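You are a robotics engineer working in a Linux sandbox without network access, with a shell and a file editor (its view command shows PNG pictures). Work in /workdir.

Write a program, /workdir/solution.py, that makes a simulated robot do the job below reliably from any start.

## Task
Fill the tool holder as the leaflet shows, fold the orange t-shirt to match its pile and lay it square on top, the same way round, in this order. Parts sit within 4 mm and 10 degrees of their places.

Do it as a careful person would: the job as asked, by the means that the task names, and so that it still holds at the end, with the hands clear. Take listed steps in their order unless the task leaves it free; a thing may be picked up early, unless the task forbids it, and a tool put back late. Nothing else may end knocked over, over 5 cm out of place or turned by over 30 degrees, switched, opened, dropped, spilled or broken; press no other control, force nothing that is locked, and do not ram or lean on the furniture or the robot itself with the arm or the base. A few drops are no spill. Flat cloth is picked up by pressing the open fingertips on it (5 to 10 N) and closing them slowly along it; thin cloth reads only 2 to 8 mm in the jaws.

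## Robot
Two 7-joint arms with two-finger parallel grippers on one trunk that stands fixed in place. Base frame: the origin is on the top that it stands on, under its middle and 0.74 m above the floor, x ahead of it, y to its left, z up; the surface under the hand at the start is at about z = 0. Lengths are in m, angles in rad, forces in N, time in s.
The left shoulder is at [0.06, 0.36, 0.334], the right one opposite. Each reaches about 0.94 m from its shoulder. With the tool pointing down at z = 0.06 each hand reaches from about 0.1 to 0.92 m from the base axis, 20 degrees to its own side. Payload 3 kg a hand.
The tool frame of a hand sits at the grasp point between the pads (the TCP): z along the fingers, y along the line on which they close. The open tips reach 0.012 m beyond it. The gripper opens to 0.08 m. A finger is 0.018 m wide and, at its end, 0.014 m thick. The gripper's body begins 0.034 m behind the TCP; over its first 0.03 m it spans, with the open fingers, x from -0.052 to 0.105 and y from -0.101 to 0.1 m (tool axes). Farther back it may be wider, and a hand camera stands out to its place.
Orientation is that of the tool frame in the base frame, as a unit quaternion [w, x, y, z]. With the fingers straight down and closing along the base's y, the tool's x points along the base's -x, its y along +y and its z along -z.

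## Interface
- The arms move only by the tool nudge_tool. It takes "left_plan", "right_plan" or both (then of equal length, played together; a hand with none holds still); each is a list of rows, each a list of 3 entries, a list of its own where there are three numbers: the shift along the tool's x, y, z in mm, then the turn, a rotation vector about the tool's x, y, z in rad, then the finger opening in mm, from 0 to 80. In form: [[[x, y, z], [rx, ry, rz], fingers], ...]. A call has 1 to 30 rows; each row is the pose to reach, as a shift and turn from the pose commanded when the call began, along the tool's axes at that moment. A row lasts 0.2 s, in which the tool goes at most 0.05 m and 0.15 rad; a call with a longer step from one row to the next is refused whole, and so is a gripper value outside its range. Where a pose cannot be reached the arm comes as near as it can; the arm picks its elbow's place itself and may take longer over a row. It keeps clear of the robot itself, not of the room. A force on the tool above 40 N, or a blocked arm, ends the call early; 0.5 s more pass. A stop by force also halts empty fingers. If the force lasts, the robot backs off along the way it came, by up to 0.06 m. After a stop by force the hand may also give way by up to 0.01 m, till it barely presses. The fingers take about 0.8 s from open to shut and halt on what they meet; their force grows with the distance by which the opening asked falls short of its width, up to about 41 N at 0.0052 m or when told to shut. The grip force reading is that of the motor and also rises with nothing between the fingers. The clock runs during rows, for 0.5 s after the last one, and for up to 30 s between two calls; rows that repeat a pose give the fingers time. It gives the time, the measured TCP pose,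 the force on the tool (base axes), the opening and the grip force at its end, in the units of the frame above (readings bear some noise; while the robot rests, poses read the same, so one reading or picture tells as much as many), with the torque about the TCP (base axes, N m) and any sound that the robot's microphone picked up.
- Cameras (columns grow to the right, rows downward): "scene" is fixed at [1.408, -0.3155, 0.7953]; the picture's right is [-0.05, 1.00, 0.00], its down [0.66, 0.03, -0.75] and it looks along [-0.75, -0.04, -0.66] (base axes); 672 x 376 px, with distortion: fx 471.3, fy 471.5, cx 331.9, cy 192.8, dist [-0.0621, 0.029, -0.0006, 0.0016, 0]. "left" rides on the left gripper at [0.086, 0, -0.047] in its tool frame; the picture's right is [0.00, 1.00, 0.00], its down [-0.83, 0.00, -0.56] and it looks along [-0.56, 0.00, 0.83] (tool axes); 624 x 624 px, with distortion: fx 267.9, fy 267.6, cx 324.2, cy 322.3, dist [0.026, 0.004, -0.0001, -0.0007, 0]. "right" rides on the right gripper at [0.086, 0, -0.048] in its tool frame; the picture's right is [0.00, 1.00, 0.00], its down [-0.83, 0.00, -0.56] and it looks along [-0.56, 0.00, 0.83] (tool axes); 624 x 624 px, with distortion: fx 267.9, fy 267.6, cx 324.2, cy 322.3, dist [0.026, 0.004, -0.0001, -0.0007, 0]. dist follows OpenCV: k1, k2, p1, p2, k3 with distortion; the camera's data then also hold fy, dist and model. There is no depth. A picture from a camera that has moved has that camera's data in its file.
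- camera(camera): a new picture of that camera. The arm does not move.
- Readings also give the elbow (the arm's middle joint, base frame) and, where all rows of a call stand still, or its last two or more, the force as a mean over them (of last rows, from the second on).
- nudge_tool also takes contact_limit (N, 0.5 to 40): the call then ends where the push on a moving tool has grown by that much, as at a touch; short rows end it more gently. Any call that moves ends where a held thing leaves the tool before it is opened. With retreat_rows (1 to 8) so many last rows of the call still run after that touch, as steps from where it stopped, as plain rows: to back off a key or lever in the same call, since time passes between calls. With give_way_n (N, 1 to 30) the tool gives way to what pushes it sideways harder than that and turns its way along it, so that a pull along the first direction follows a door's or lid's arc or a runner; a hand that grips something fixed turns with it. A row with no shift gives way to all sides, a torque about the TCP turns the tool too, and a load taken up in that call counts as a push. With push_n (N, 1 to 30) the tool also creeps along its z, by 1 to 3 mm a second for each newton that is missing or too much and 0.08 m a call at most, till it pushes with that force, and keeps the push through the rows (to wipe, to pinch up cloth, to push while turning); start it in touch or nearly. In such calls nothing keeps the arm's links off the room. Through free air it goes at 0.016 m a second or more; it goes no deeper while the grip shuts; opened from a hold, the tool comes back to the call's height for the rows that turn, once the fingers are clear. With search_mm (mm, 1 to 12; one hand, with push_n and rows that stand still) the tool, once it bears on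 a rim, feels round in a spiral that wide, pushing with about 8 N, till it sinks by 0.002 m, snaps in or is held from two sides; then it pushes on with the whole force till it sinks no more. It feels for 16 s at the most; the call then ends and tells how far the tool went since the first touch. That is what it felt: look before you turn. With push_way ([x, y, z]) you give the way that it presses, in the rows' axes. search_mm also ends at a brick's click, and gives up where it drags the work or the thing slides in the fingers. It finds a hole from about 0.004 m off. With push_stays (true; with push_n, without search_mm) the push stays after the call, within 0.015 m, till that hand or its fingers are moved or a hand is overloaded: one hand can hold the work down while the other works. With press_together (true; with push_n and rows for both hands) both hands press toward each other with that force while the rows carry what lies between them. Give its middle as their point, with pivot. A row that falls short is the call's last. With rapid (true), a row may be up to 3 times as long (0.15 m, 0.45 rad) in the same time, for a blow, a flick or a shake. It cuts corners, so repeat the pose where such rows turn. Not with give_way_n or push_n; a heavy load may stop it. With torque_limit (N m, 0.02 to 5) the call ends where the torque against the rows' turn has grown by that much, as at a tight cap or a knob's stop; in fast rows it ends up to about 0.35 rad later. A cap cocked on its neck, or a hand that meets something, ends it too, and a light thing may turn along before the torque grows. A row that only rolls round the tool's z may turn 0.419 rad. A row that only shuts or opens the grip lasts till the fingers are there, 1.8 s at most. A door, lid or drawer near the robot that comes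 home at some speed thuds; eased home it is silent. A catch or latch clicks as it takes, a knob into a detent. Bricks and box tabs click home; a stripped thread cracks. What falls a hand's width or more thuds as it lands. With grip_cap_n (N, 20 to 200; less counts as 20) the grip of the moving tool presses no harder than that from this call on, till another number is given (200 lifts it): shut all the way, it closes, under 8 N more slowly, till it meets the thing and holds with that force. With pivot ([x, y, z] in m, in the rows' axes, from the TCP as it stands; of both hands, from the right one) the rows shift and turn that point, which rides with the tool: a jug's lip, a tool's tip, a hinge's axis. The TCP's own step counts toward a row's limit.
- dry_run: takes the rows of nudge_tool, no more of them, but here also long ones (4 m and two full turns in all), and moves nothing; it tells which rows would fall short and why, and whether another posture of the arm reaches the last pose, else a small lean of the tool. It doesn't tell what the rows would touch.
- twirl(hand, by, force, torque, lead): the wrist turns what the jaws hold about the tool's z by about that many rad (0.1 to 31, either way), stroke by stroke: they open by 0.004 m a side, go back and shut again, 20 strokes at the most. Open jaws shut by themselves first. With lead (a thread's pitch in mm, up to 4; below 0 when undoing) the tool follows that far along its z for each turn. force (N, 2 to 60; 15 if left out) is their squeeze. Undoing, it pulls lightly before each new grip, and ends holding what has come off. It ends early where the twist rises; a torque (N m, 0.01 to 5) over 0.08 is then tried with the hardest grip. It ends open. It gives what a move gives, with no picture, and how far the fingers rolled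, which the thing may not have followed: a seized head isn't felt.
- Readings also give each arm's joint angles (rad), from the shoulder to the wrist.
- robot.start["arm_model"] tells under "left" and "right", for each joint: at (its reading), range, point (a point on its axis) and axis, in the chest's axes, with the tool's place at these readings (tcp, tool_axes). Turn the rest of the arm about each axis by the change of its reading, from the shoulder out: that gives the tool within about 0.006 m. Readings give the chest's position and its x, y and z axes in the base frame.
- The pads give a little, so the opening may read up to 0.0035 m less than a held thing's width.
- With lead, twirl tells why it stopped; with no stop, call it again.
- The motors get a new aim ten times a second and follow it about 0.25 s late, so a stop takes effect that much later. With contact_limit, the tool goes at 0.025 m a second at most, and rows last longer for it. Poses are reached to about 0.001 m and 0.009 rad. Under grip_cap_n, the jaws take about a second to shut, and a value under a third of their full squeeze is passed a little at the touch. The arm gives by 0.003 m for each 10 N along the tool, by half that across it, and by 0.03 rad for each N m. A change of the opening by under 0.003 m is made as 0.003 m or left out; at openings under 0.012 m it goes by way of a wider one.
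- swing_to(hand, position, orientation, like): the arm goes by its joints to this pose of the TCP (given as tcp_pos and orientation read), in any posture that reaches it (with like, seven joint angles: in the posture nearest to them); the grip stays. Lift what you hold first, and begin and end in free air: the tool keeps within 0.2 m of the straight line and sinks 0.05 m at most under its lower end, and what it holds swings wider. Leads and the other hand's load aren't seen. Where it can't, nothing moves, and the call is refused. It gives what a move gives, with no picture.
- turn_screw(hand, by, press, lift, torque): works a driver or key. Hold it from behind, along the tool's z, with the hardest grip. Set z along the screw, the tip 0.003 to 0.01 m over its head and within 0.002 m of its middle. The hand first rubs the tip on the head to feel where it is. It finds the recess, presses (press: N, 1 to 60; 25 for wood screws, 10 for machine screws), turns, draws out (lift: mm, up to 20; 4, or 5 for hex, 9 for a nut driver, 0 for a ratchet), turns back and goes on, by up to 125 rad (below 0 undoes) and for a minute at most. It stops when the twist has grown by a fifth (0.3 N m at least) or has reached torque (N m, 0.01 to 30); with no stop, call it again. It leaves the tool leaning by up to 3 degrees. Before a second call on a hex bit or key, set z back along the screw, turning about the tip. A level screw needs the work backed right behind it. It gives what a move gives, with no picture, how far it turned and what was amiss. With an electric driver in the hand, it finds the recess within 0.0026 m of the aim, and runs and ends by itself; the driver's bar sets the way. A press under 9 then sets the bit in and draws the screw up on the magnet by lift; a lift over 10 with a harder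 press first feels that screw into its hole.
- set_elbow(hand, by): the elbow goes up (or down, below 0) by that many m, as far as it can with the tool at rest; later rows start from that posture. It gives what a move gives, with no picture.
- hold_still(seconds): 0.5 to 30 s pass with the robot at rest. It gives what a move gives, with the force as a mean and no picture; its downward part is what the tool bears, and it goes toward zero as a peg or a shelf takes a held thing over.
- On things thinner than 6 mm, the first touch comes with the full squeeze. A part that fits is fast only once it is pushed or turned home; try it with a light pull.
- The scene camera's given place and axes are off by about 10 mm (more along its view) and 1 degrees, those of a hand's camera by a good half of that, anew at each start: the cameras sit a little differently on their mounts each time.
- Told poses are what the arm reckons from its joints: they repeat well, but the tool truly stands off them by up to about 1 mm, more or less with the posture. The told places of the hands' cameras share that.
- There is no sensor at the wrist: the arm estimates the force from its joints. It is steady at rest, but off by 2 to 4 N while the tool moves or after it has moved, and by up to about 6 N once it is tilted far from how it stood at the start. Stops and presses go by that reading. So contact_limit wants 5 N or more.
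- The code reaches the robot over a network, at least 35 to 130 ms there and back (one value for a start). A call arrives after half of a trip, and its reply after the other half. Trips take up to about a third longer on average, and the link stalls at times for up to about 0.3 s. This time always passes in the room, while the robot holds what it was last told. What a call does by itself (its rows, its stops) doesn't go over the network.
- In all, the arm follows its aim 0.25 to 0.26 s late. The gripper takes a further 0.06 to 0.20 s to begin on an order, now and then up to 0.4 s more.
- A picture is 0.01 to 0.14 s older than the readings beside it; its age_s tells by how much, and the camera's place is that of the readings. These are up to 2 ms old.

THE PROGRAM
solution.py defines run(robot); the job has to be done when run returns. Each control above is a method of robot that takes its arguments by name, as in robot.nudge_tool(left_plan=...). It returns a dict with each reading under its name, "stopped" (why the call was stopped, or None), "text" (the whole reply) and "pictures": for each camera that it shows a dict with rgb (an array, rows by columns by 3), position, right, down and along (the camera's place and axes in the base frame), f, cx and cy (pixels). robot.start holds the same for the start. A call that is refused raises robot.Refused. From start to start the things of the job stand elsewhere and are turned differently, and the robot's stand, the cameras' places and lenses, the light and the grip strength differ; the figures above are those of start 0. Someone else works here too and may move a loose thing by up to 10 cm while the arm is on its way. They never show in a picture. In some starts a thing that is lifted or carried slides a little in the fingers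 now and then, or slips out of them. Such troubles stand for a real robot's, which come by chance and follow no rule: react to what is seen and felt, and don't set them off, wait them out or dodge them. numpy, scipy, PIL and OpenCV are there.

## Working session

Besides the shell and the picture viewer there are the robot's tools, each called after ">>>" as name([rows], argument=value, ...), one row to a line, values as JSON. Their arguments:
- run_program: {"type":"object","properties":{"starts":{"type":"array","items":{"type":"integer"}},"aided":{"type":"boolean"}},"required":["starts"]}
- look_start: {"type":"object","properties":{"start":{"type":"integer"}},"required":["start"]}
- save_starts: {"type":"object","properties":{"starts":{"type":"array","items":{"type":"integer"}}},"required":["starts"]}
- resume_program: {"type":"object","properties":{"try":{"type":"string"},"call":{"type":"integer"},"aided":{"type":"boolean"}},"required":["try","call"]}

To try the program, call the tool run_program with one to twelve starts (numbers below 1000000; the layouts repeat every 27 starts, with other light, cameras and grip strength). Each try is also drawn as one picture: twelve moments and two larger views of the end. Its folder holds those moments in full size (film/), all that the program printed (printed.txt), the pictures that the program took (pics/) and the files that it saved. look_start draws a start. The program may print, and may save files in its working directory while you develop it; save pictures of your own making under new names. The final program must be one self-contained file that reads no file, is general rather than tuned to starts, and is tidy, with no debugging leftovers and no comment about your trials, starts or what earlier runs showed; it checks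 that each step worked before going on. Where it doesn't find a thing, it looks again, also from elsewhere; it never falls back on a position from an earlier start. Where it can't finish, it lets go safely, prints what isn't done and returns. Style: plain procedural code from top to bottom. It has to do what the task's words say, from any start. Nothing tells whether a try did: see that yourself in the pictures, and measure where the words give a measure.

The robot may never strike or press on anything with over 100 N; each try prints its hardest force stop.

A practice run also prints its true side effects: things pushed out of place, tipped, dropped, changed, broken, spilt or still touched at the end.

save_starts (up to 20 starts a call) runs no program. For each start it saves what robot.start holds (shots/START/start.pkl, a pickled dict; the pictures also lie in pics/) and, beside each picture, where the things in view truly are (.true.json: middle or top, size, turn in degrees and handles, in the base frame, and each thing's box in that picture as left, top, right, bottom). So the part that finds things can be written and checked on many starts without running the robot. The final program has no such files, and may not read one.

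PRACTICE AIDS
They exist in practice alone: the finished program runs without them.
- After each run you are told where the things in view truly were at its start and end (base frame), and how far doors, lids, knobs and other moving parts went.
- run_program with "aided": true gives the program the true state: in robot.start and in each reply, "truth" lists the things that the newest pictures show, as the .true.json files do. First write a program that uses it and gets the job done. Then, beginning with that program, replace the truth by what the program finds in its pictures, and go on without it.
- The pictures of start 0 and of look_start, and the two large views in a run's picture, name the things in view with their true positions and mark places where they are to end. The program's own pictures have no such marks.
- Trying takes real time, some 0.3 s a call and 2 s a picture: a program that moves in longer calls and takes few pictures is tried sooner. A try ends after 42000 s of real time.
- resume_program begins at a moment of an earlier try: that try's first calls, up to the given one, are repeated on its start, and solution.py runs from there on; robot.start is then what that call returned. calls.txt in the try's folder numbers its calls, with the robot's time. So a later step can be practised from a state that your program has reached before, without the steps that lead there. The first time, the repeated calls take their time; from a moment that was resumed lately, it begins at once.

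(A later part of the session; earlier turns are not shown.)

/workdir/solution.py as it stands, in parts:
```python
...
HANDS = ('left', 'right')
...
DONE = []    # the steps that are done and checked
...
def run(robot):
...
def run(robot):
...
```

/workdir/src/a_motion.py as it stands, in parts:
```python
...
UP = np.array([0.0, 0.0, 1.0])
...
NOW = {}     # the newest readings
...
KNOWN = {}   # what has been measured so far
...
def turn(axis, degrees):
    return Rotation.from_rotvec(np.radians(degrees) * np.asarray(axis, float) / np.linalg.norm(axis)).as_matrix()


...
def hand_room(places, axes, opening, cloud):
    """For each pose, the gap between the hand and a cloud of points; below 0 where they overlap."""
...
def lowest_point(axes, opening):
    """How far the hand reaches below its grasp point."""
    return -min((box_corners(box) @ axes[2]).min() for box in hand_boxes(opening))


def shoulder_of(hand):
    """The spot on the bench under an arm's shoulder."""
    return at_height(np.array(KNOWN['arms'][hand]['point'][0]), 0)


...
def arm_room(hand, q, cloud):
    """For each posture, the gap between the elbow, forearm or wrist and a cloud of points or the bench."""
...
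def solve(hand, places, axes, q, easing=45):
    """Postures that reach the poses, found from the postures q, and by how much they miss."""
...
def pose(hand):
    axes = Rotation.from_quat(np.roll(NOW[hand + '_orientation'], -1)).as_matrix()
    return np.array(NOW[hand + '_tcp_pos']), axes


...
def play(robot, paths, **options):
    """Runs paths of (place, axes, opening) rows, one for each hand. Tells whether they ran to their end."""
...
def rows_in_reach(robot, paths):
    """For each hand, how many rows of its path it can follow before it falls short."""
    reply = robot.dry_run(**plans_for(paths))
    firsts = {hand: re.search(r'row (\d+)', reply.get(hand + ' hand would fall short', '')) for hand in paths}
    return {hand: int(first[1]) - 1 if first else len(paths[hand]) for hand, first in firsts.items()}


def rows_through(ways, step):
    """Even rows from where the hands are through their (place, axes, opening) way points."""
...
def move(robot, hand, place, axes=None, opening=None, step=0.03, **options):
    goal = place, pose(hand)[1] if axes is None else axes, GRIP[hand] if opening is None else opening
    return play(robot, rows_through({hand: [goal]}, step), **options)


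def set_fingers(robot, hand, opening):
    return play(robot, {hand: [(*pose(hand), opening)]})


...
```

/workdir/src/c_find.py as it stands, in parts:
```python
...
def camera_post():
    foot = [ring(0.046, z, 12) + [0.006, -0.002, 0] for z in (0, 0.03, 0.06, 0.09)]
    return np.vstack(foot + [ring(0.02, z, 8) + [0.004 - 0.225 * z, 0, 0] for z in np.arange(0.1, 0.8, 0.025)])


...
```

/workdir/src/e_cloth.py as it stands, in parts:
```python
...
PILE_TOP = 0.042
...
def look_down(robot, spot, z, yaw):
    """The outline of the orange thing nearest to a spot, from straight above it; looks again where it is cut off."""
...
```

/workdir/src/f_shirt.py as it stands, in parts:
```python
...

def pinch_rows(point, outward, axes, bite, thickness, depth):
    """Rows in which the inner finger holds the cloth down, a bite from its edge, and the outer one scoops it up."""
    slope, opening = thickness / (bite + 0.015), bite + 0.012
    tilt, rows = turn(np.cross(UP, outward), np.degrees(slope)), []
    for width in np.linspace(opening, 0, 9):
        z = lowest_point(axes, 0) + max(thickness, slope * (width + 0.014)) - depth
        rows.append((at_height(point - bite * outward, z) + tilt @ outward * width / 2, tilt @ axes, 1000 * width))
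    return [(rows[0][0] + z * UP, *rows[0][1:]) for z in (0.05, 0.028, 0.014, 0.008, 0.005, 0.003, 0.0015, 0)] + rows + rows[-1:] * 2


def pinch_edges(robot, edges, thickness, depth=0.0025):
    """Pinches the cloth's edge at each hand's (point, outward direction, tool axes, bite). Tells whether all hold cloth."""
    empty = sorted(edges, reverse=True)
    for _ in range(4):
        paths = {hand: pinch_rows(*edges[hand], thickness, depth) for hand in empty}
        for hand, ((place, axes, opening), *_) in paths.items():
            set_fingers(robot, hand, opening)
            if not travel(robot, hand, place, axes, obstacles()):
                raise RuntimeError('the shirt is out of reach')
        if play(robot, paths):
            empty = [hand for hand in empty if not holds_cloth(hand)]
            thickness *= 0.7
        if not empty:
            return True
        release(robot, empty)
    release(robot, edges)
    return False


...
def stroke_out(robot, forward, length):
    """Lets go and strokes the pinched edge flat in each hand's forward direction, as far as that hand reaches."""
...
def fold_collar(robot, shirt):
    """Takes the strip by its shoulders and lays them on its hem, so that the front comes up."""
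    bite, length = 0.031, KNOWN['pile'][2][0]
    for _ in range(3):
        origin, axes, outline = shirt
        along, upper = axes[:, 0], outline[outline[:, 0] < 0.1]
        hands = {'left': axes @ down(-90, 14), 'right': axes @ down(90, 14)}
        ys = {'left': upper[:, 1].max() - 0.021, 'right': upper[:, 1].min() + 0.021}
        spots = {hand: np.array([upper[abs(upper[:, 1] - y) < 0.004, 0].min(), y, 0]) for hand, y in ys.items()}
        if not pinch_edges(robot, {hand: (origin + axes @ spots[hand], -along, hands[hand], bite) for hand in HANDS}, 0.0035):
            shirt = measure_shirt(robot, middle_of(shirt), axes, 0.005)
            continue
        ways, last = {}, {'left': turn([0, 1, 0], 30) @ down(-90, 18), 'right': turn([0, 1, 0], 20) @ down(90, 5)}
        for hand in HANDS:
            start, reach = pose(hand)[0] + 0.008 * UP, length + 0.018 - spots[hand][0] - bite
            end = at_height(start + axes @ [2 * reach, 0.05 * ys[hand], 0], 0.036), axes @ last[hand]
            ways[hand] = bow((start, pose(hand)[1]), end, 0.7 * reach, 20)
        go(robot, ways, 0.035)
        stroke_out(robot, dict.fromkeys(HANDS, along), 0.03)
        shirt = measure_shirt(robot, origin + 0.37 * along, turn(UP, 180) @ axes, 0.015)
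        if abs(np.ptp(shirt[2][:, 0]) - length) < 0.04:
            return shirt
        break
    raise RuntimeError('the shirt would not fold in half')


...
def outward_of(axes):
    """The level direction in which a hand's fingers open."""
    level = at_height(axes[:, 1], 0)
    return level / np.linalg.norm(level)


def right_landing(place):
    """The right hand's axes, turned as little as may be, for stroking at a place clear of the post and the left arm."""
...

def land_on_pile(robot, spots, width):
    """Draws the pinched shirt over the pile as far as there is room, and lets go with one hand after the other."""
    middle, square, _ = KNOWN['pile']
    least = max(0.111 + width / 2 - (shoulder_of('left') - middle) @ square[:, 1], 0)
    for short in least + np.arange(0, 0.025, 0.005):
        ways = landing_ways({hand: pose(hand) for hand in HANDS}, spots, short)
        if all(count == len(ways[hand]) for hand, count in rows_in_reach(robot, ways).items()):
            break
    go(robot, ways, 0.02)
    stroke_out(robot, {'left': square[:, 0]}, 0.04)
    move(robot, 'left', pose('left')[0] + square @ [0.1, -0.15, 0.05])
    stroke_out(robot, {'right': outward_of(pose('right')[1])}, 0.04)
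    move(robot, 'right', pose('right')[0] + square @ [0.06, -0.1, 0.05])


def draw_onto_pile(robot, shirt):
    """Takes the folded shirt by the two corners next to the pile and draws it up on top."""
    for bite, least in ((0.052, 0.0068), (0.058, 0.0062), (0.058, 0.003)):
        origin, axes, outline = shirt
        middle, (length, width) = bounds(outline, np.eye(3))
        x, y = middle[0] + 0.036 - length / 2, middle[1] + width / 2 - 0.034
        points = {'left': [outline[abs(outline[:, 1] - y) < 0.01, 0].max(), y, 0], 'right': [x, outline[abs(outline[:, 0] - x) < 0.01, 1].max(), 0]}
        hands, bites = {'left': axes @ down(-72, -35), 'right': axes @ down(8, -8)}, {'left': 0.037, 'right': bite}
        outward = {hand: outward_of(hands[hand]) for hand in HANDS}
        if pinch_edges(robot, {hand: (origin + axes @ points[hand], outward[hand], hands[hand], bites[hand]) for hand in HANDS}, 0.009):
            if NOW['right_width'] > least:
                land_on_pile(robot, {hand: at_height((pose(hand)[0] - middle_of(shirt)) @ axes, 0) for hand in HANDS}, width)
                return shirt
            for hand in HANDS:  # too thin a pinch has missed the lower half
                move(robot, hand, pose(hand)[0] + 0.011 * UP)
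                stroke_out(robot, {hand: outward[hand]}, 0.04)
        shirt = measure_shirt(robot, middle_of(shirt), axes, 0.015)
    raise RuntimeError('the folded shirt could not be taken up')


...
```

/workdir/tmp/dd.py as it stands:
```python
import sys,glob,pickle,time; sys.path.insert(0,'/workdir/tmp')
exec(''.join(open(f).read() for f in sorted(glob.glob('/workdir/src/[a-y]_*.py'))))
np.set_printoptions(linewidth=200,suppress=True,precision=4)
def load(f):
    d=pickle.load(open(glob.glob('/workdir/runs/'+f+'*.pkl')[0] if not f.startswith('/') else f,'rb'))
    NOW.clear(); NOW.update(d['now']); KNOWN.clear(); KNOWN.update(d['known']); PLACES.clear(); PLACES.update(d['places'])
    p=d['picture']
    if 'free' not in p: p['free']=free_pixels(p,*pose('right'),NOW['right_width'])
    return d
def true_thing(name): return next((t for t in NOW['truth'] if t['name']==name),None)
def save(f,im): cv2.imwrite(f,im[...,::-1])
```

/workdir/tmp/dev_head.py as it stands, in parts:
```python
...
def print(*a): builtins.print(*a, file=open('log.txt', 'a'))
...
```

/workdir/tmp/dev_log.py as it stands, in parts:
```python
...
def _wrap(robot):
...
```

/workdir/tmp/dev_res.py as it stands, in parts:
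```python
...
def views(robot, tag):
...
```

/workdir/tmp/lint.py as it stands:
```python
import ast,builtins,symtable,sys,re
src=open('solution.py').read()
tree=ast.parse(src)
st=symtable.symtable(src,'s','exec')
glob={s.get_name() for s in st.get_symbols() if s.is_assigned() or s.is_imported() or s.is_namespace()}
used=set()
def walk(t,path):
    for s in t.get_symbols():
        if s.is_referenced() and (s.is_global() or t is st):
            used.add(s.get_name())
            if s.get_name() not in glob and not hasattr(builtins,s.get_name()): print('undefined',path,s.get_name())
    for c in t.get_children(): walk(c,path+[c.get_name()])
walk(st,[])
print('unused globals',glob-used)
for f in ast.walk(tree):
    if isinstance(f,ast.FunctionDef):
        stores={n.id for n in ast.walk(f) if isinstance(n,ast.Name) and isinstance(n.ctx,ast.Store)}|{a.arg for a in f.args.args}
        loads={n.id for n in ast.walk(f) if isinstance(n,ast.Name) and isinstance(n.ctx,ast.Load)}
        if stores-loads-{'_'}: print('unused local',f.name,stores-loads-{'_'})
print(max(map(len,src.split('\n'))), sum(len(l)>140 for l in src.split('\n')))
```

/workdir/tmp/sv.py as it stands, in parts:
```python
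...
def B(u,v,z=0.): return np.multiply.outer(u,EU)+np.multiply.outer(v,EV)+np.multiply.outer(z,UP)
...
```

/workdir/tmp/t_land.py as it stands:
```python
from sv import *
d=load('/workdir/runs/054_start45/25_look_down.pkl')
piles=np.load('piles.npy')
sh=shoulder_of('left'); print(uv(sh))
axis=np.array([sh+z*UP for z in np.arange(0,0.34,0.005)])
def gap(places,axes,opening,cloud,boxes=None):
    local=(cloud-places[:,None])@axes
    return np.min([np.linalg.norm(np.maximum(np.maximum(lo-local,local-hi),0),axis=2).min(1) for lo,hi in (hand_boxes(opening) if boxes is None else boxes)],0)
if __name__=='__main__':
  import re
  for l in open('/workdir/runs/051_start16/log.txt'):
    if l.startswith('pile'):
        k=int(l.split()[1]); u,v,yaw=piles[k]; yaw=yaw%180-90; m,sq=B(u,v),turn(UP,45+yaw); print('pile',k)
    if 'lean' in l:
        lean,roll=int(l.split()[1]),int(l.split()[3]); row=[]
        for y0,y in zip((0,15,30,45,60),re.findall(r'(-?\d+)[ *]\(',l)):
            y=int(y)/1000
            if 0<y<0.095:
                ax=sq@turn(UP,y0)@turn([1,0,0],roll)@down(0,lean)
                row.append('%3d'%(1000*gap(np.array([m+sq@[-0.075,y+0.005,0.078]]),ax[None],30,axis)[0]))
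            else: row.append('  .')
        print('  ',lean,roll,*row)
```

```bash
cd /workdir/tmp; python3 side.py 070_start84 072_start84 071_start101 073_start101; grep -h "brush\|reach\|STOP" ../runs/07[23]*/log.txt | grep -v "travel\|set_f" | cut -c1-150 | head -60
```

```text
4 616.0 brush:1497>go:1078 | r [0.1455, 0.0667, 0.1111] F[-0.6, -1.4, 0.6] w0.0
5 618.2 brush:1500>go:1078 | r [0.0991, 0.1293, 0.0754] F[-1.3, 1.0, 1.0] w0.0
reach 10 10
7 621.0 brush:1503 | r [0.0543, 0.19, 0.0758] F[-0.8, 0.9, 0.4] w0.0
8 622.0 brush:1504>rise:220>move:211 | r [0.0546, 0.1902, 0.1247] F[-0.2, 2.5, -0.8] w0.0
9 623.7 brush:1505>move:211 | r [0.1626, 0.1457, 0.1745] F[-0.1, 0.0, 0.2] w0.0
27 652.5 brush:1497>go:1078 | r [0.202, 0.1078, 0.1105] F[0.0, 0.8, 0.3] w0.0
28 654.8 brush:1500>go:1078 | r [0.1552, 0.1719, 0.0759] F[0.3, 1.6, -0.9] w0.0
reach 6 10
30 656.6 brush:1503 | r [0.1274, 0.2077, 0.0764] F[1.0, 0.3, 0.3] w0.0
31 657.6 brush:1504>rise:220>move:211 | r [0.1272, 0.2072, 0.1246] F[-0.4, 1.3, -0.2] w0.0
32 659.2 brush:1505>move:211 | r [0.2356, 0.1635, 0.1754] F[0.6, 0.7, 1.6] w0.0
50 688.0 brush:1497>go:1078 | r [0.1465, 0.0667, 0.1078] F[-0.5, 0.1, 1.2] w0.0
51 690.2 brush:1500>go:1078 | r [0.0984, 0.1296, 0.0719] F[0.1, 0.2, 1.2] w0.0
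reach 10 10
53 692.9 brush:1503 | r [0.0531, 0.1898, 0.0715] F[0.5, 0.2, 0.5] w0.0
54 693.9 brush:1504>rise:220>move:211 | r [0.053, 0.1895, 0.1256] F[1.1, 0.4, 0.3] w0.0
55 695.5 brush:1505>move:211 | r [0.1613, 0.1455, 0.1755] F[-0.7, -0.9, 0.4] w0.0
4 529.8 brush:1497>go:1078 | r [0.1726, 0.0623, 0.1093] F[1.0, 1.3, 0.5] w0.0
5 532.0 brush:1500>go:1078 | r [0.1243, 0.1257, 0.0751] F[0.0, 0.6, 0.4] w0.0
reach 10 10
7 534.8 brush:1503 | r [0.0784, 0.1846, 0.0742] F[-0.7, -0.2, 0.1] w0.0
8 535.8 brush:1504>rise:220>move:211 | r [0.0785, 0.1848, 0.1129] F[1.2, 2.2, 0.0] w0.0
      text ['right hand out of reach, approached as far as the arm can: row 2 (row 2: the arm would meet the other arm; short by 0.012 m and 0.0 rad)'
9 537.4 brush:1505>move:211 | r [0.187, 0.1423, 0.1629] F[-1.5, 1.5, -1.1] w0.0
27 566.8 brush:1497>go:1078 | r [0.2272, 0.105, 0.1079] F[0.8, -0.7, -0.3] w0.0
28 569.0 brush:1500>go:1078 | r [0.179, 0.1676, 0.0756] F[-0.9, 0.4, -0.4] w0.0
reach 7 10
30 571.1 brush:1503 | r [0.1474, 0.2093, 0.0755] F[0.9, 0.7, -0.9] w0.0
31 572.1 brush:1504>rise:220>move:211 | r [0.1473, 0.2091, 0.1252] F[-0.9, 2.2, -1.9] w0.0
32 573.7 brush:1505>move:211 | r [0.2561, 0.1667, 0.1753] F[-0.7, 2.6, -2.3] w0.0
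50 602.5 brush:1497>go:1078 | r [0.172, 0.061, 0.1099] F[0.2, 0.1, -0.7] w0.0
51 604.8 brush:1500>go:1078 | r [0.1244, 0.1257, 0.0708] F[-2.4, 0.2, -0.9] w0.0
reach 10 10
53 607.5 brush:1503 | r [0.0782, 0.1859, 0.0705] F[0.3, -0.7, -0.5] w0.0
54 608.9 brush:1504>rise:220>move:211 | r [0.0781, 0.185, 0.1248] F[-2.1, 1.7, -2.6] w0.0
55 610.5 brush:1505>move:211 | r [0.1865, 0.1424, 0.1752] F[0.5, 0.8, -1.5] w0.0
```

View /workdir/tmp/o.png

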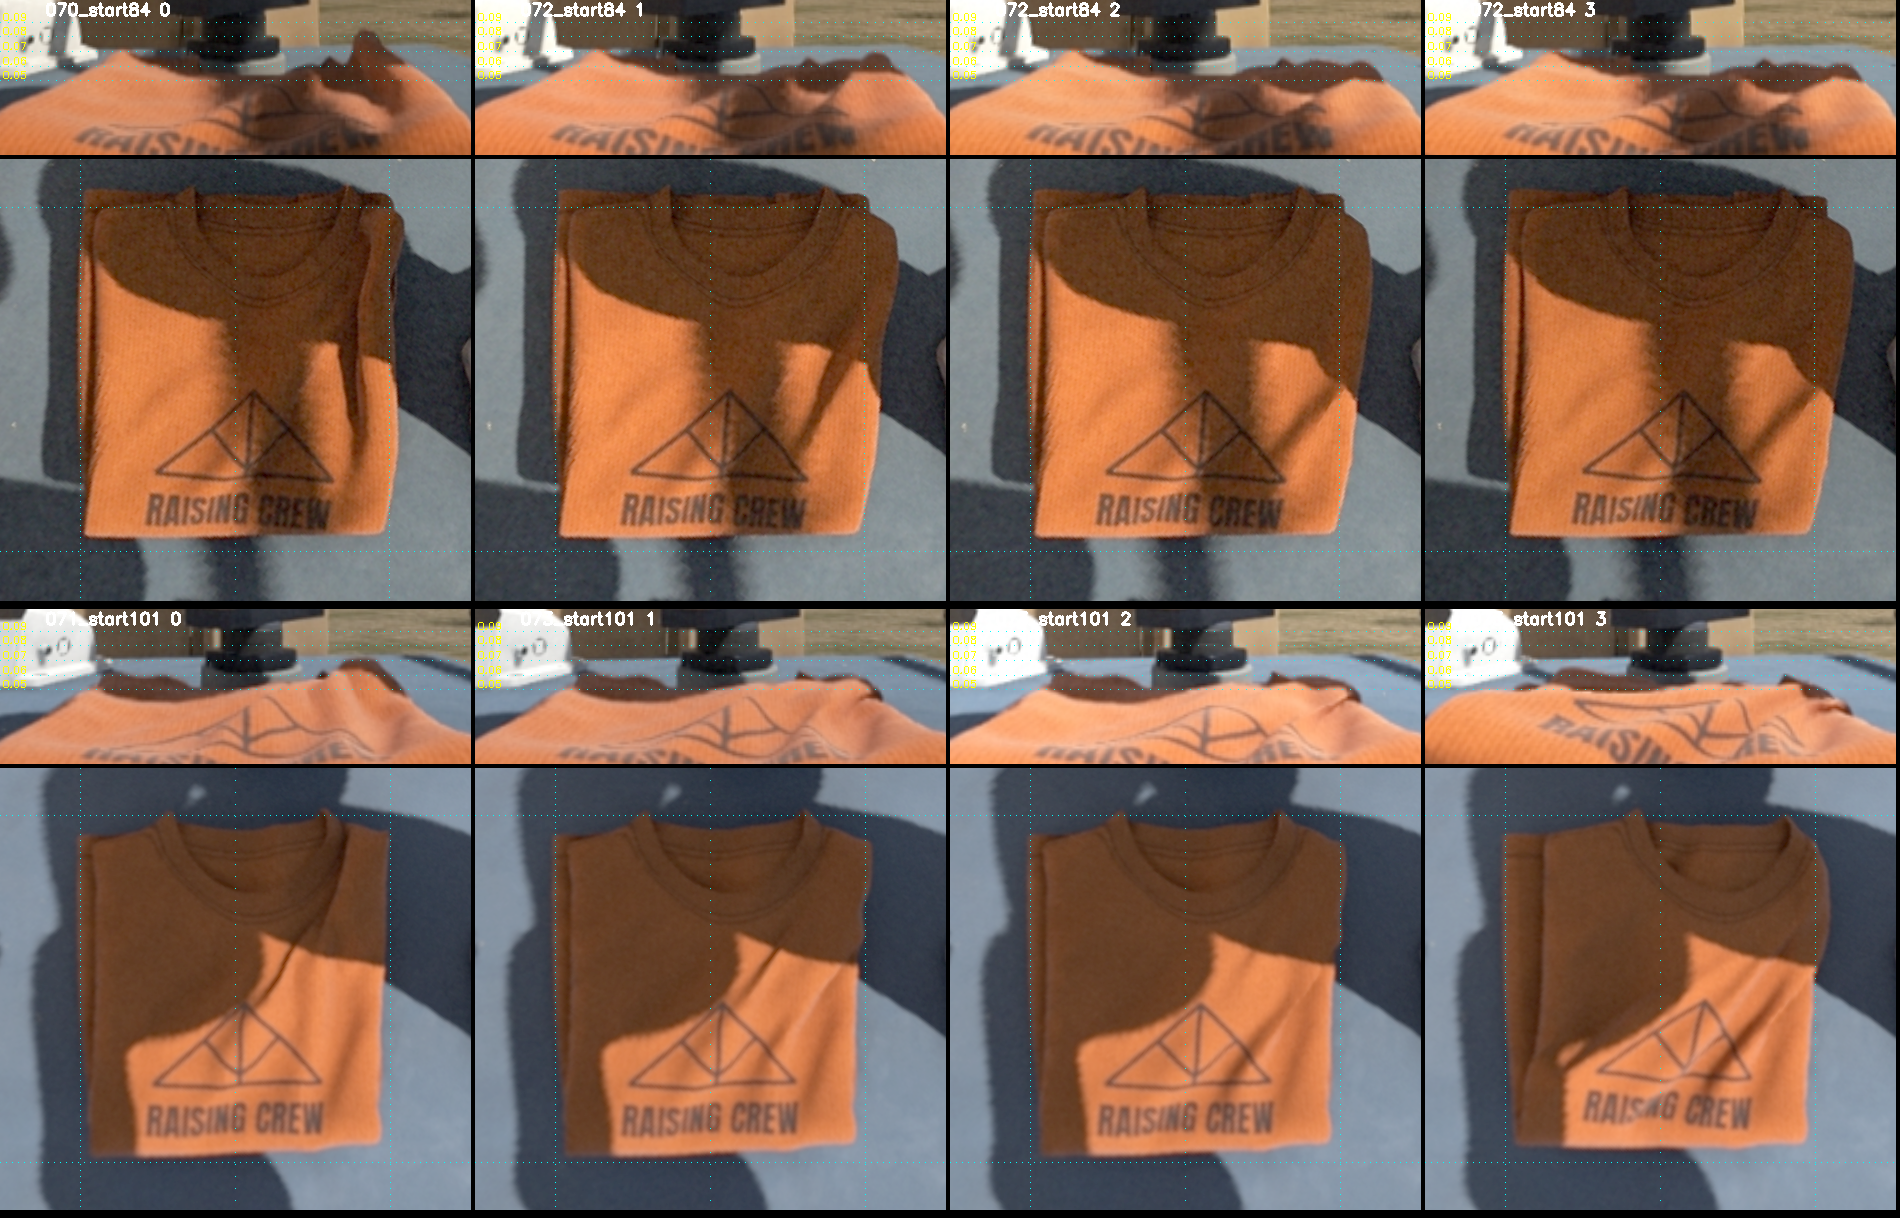

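```bash
cd /workdir; python3 - <<'E'
q='src/f_shirt.py'; s=open(q).read()
s=s.replace("[2 * reach, 0.05 * ys[hand], 0]","[2 * reach, 0.05 * ys[hand] + 0.007, 0]")
s=s.replace('''    stroke_out(robot, {'right': outward_of(pose('right')[1])}, 0.04)
    move(robot, 'right', pose('right')[0] + square @ [0.06, -0.1, 0.05])
''','''    stroke_out(robot, {'right': outward_of(pose('right')[1])}, 0.04)
    brush_out(robot, middle + square @ (spots['right'] + [0, -short - 0.015, PILE_TOP]), square[:, 1])
    move(robot, 'right', pose('right')[0] + square @ [0.06, -0.1, 0.07])
''')
s=s.replace('''def land_on_pile(''','''def brush_out(robot, spot, forward):
    """Brushes out the ridge that a pinch has left, with the shut fingertips just clear of the shirt that lies on a spot."""
    hand = pose('right')[1]
    start = spot + (0.02 + lowest_point(hand, 0)) * UP
    move(robot, 'right', start + 0.05 * UP)
    set_fingers(robot, 'right', 0)
    if move(robot, 'right', start, hand, step=0.01, contact_limit=8):
        path = rows_through({'right': [(start + 0.065 * forward, hand, 0)]}, 0.005)['right']
        play(robot, {'right': path[:max(rows_in_reach(robot, {'right': path})['right'], 1)]})
    move(robot, 'right', pose('right')[0] + 0.035 * UP - 0.008 * forward)


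def land_on_pile(''')
open(q,'w').write(s)
E
cat tmp/t_land6.py | head -40; cat tmp/dev_piles.py | head; python3 -c "
import numpy as np; print(np.load('/workdir/tmp/piles.npy').round(3))"
```

```text
from t_land import *
def surface(opening):
    return np.vstack([np.array(np.meshgrid(*[np.linspace(a,b,2+int((b-a)/0.015)) for a,b in zip(lo,hi)])).reshape(3,-1).T for lo,hi in hand_boxes(opening)])
post=camera_post()
GRIP.update(left=0,right=0)
def setp(h,p,a): NOW[h+'_tcp_pos']=p; NOW[h+'_orientation']=np.roll(Rotation.from_matrix(a).as_quat(),1)
def check(tag,paths):
    n=len(next(iter(paths.values()))); P={h:paths.get(h,[(*pose(h),GRIP[h])]*n) for h in HANDS}
    g=np.array([[gap(r[0][None],r[1][None],r[2],surface(l[2])@l[1].T+l[0])[0],gap(r[0][None],r[1][None],r[2],post)[0],gap(r[0][None],r[1][None],r[2],axis)[0]] for l,r in zip(P['left'],P['right'])])
    for h in HANDS: setp(h,*P[h][-1][:2]); GRIP[h]=P[h][-1][2]
    return '%s %s'%(tag,np.round(1000*g.min(0)).astype(int))
for k in (18,11,4,5,0,12,1,2,17,6,9,10,21,16,25):
    u,v,yaw=piles[k]; yaw=yaw%180-90; m,sq=B(u,v),turn(UP,45+yaw); KNOWN['pile']=m,sq,None
    c=m-0.33*sq[:,1]; hands={'left':sq@down(-72,-35),'right':sq@down(8,-8)}
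    pin={'left':pinch_rows(c+sq@[0.119,0.071,0],outward_of(hands['left']),hands['left'],0.037,0.009),'right':pinch_rows(c+sq@[-0.083,0.105,0],outward_of(hands['right']),hands['right'],0.052,0.009)}
    out=[check('pinch',pin)]
    NOW['right_joint angles']=[0.9,0.05,0.0,2.8,0.05,0.4,0.1]
    spots={h:at_height((pose(h)[0]-c)@sq,0) for h in HANDS}
    short=max(0.111+0.104-(sh-m)@sq[:,1],0)
    out+=[check('land',rows_through(landing_ways({h:pose(h) for h in HANDS},spots,short),0.02))]
    out+=[check('ls',{'left':stroke_rows(*pose('left'),sq[:,0],0.04)})]
    out+=[check('lo',rows_through({'left':[(pose('left')[0]+sq@[0.1,-0.15,0.05],pose('left')[1],75)]},0.03))]
    out+=[check('rs',{'right':stroke_rows(*pose('right'),outward_of(pose('right')[1]),0.04)})]
    out+=[check('ro',rows_through({'right':[(pose('right')[0]+sq@[0.06,-0.1,0.05],pose('right')[1],75)]},0.03))]
    print(k,round(short,3),*out)
print(spots)

_PILES = np.array([[0.296, 0.006, 0.0], [0.228, -0.011, -12.0], [0.233, -0.001, -5.0], [0.225, -0.027, -8.0], [0.233, -0.011, -21.0], [0.23, -0.009, -15.0], [0.224, 0.002, 6.0], [0.231, -0.004, -11.0], [0.279, -0.073, 2.0], [0.219, -0.018, 15.0], [0.225, -0.016, 9.0], [0.256, 0.007, -15.0], [0.275, 0.004, -5.0], [0.267, -0.053, -1.0], [0.258, -0.036, 17.0], [0.237, -0.035, 3.0], [0.235, -0.029, 19.0], [0.25, -0.035, -20.0], [0.229, 0.008, -20.0], [0.264, -0.031, 6.0], [0.237, -0.049, -8.0], [0.221, -0.038, -9.0], [0.228, 0.001, 6.0], [0.277, -0.03, -10.0], [0.245, -0.018, 2.0], [0.293, -0.085, 2.0]])
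[[ 2.96e-01  6.00e-03 -9.00e+01]
 [ 2.28e-01 -1.10e-02  7.80e+01]
 [ 2.33e-01 -1.00e-03  8.50e+01]
 [ 2.25e-01 -2.70e-02  8.20e+01]
 [ 2.33e-01 -1.10e-02  6.90e+01]
 [ 2.30e-01 -9.00e-03  7.50e+01]
 [ 2.24e-01  2.00e-03 -8.40e+01]
 [ 2.31e-01 -4.00e-03  7.90e+01]
 [ 2.79e-01 -7.30e-02 -8.80e+01]
 [ 2.19e-01 -1.80e-02 -7.50e+01]
 [ 2.25e-01 -1.60e-02 -8.10e+01]
 [ 2.56e-01  7.00e-03  7.50e+01]
 [ 2.75e-01  4.00e-03  8.50e+01]
 [ 2.67e-01 -5.30e-02  8.90e+01]
 [ 2.58e-01 -3.60e-02 -7.30e+01]
 [ 2.37e-01 -3.50e-02 -8.70e+01]
 [ 2.35e-01 -2.90e-02 -7.10e+01]
 [ 2.50e-01 -3.50e-02  7.00e+01]
 [ 2.29e-01  8.00e-03  7.00e+01]
 [ 2.64e-01 -3.10e-02 -8.40e+01]
 [ 2.37e-01 -4.90e-02  8.20e+01]
 [ 2.21e-01 -3.80e-02  8.10e+01]
 [ 2.28e-01  1.00e-03 -8.40e+01]
 [ 2.77e-01 -3.00e-02  8.00e+01]
 [ 2.45e-01 -1.80e-02 -8.80e+01]
 [ 2.93e-01 -8.50e-02 -8.80e+01]]
```

```bash
cd /workdir/tmp; cat > t_brush.py <<'E'
from sv import *
load(sorted(glob.glob('/workdir/runs/067_start84/*look_down.pkl'))[-1])
post=camera_post()
for k,(u,v,yaw) in enumerate(np.load('piles.npy')):
    yaw=yaw%180-90; m,sq=B(u,v),turn(UP,45+yaw); KNOWN['pile']=m,sq,None
    NOW['right_joint angles']=[0.9,0.05,0.0,2.8,0.05,0.4,0.1]
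    short=max(0.111+0.104-(shoulder_of('left')-m)@sq[:,1],0)
    land=m+sq@[-0.076,0.053-short,0.075]; hand=right_landing(land)
    out=[]
    for P in (land-0.03*sq[:,1]+0.028*UP, land, land-0.015*sq[:,1], land-0.015*sq[:,1]+0.05*UP, land+0.05*sq[:,1]):
        q=solve('right',P[None],hand[None],np.array([NOW['right_joint angles']]),20)[0]
        out.append('%3d/%3d'%(1000*hand_room(P[None],hand[None],0,post)[0],1000*arm_room('right',q,post)[0]))
    print(k,round(short,3),*out)
E
python3 t_brush.py
```

```text
0 0.009  60/ 66  64/ 54  60/ 57  67/ 66  76/ 53
1 0  46/ 51  31/ 46  27/ 45  50/ 54  58/ 58
2 0  47/ 55  28/ 48  30/ 48  54/ 57  46/ 55
3 0  41/ 48  33/ 39  32/ 40  47/ 50  40/ 47
4 0  38/ 33  32/ 34  20/ 30  57/ 40  58/ 55
5 0  40/ 19  31/ 15  17/ 14  48/ 23  69/ 31
6 0.014  37/ 47  31/ 31  32/ 35  34/ 45  34/ 27
7 0  41/ 21  23/ 15  17/ 14  49/ 24  61/ 28
8 0  74/114  44/ 97  45/103  73/113  44/ 84
9 0.012  57/ 69  37/ 45  39/ 54  60/ 64  17/ 22
10 0.001  44/ 62  29/ 42  35/ 49  40/ 59  27/ 29
11 0.006  37/ 70  45/ 68  39/ 67  51/ 73  66/ 78
12 0.005  45/ 40  49/ 28  45/ 30  52/ 42  62/ 36
13 0  69/ 95  41/ 81  42/ 85  70/ 95  40/ 75
14 0  70/ 87  40/ 65  43/ 73  82/ 83  37/ 42
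15 0  47/ 63  36/ 47  37/ 52  44/ 62  34/ 40
16 0.007  63/ 70  37/ 47  40/ 55  64/ 65  30/ 21
17 0  26/ 40  31/ 34  28/ 36  38/ 37  56/ 39
18 0.0  35/ 31  42/ 34  28/ 31  51/ 33  75/ 53
19 0  63/ 87  40/ 71  41/ 76  65/ 86  37/ 63
20 0  52/ 66  35/ 55  36/ 57  59/ 68  37/ 56
21 0  37/ 48  32/ 38  32/ 39  44/ 50  34/ 43
22 0.013  38/ 50  33/ 34  33/ 38  37/ 48  35/ 30
23 0  48/ 50  52/ 39  48/ 41  55/ 52  64/ 43
24 0  50/ 76  33/ 62  34/ 65  56/ 75  34/ 57
25 0  77/130  52/113  49/119  87/129  55/ 99
```

```bash
cd /workdir; python3 - <<'E'
q='src/f_shirt.py'; s=open(q).read()
s=s.replace("for hand in HANDS}, 0.0035):","for hand in HANDS}, 0.0035, 0.002):")
s=s.replace("""        if pinch_edges(robot, {hand: (origin + axes @ points[hand], outward[hand], hands[hand], bites[hand]) for hand in HANDS}, 0.009):
""","""        edges = {hand: (origin + axes @ points[hand], outward[hand], hands[hand], bites[hand]) for hand in HANDS}
        if pinch_edges(robot, edges, 0.009, 0.0025):
""")
s=s.replace("thickness, depth=0.0025):","thickness, depth):")
open(q,'w').write(s)
E
grep -n "pinch_edges" src/*.py | cut -c1-170; cat src/[a-z]_*.py > solution.py; python3 tmp/lint.py
cat > tmp/fullv.sh <<'E'
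#!/bin/bash
cd /workdir; cat src/[a-z]_*.py tmp/dev_log.py > solution.py; sed -n '/^def top_view/,$p' tmp/dev_res.py >> solution.py
printf '_run = run\ndef run(robot):\n    robot = _wrap(robot); _run(robot)\n    if "folding the shirt" in DONE: views(robot, "end")\n' >> solution.py; python3 -c "import ast;ast.parse(open('solution.py').read())"
E
bash tmp/fullv.sh; tail -22 solution.py
```

```text
src/f_shirt.py:28:def pinch_edges(robot, edges, thickness, depth):
src/f_shirt.py:92:    if not pinch_edges(robot, {hand: (origin + axes @ corners[hand], outward, hands[hand], bite) for hand in corners}, 0.003, 0.0015):
src/f_shirt.py:149:        if not pinch_edges(robot, {hand: (origin + axes @ spots[hand], -along, hands[hand], bite) for hand in HANDS}, 0.0035, 0.002):
src/f_shirt.py:258:        if pinch_edges(robot, edges, 0.009, 0.0025):
unused globals {'run'}
148 7
def _init(robot):
    NOW.update(robot.start); GRIP.update({h: 1000 * NOW[h + '_width'] for h in HANDS})
    if 'arm_model' in robot.start: KNOWN.update(arms=robot.start['arm_model'], mount=np.zeros(6))
    return _wrap(robot)
def top_view(robot, tag):
    outline, p = look_down(robot, KNOWN['pile'][0], PILE_TOP, 0)
    pickle.dump((p, KNOWN['pile']), open(f'side_{tag}_c.pkl', 'wb'))

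def views(robot, tag):
    m, sq, _ = KNOWN['pile']; h = heading(sq[:, 0])
    rise(robot, 'right', 0.15)
    travel(robot, 'right', m + sq @ [0.05, -0.3, 0.25], down(h + 45), obstacles())
    set_fingers(robot, 'left', 80)
    travel(robot, 'left', m + sq @ [0.22, 0, 0.145], down(h + 180, 35), obstacles())
    time.sleep(0.3)
    p = robot.camera(camera='left')['pictures']['left']
    pickle.dump((mounted(p, np.zeros(6)), KNOWN['pile']), open(f'side_{tag}_a.pkl', 'wb'))
    top_view(robot, tag)
_run = run
def run(robot):
    robot = _wrap(robot); _run(robot)
    if "folding the shirt" in DONE: views(robot, "end")
```

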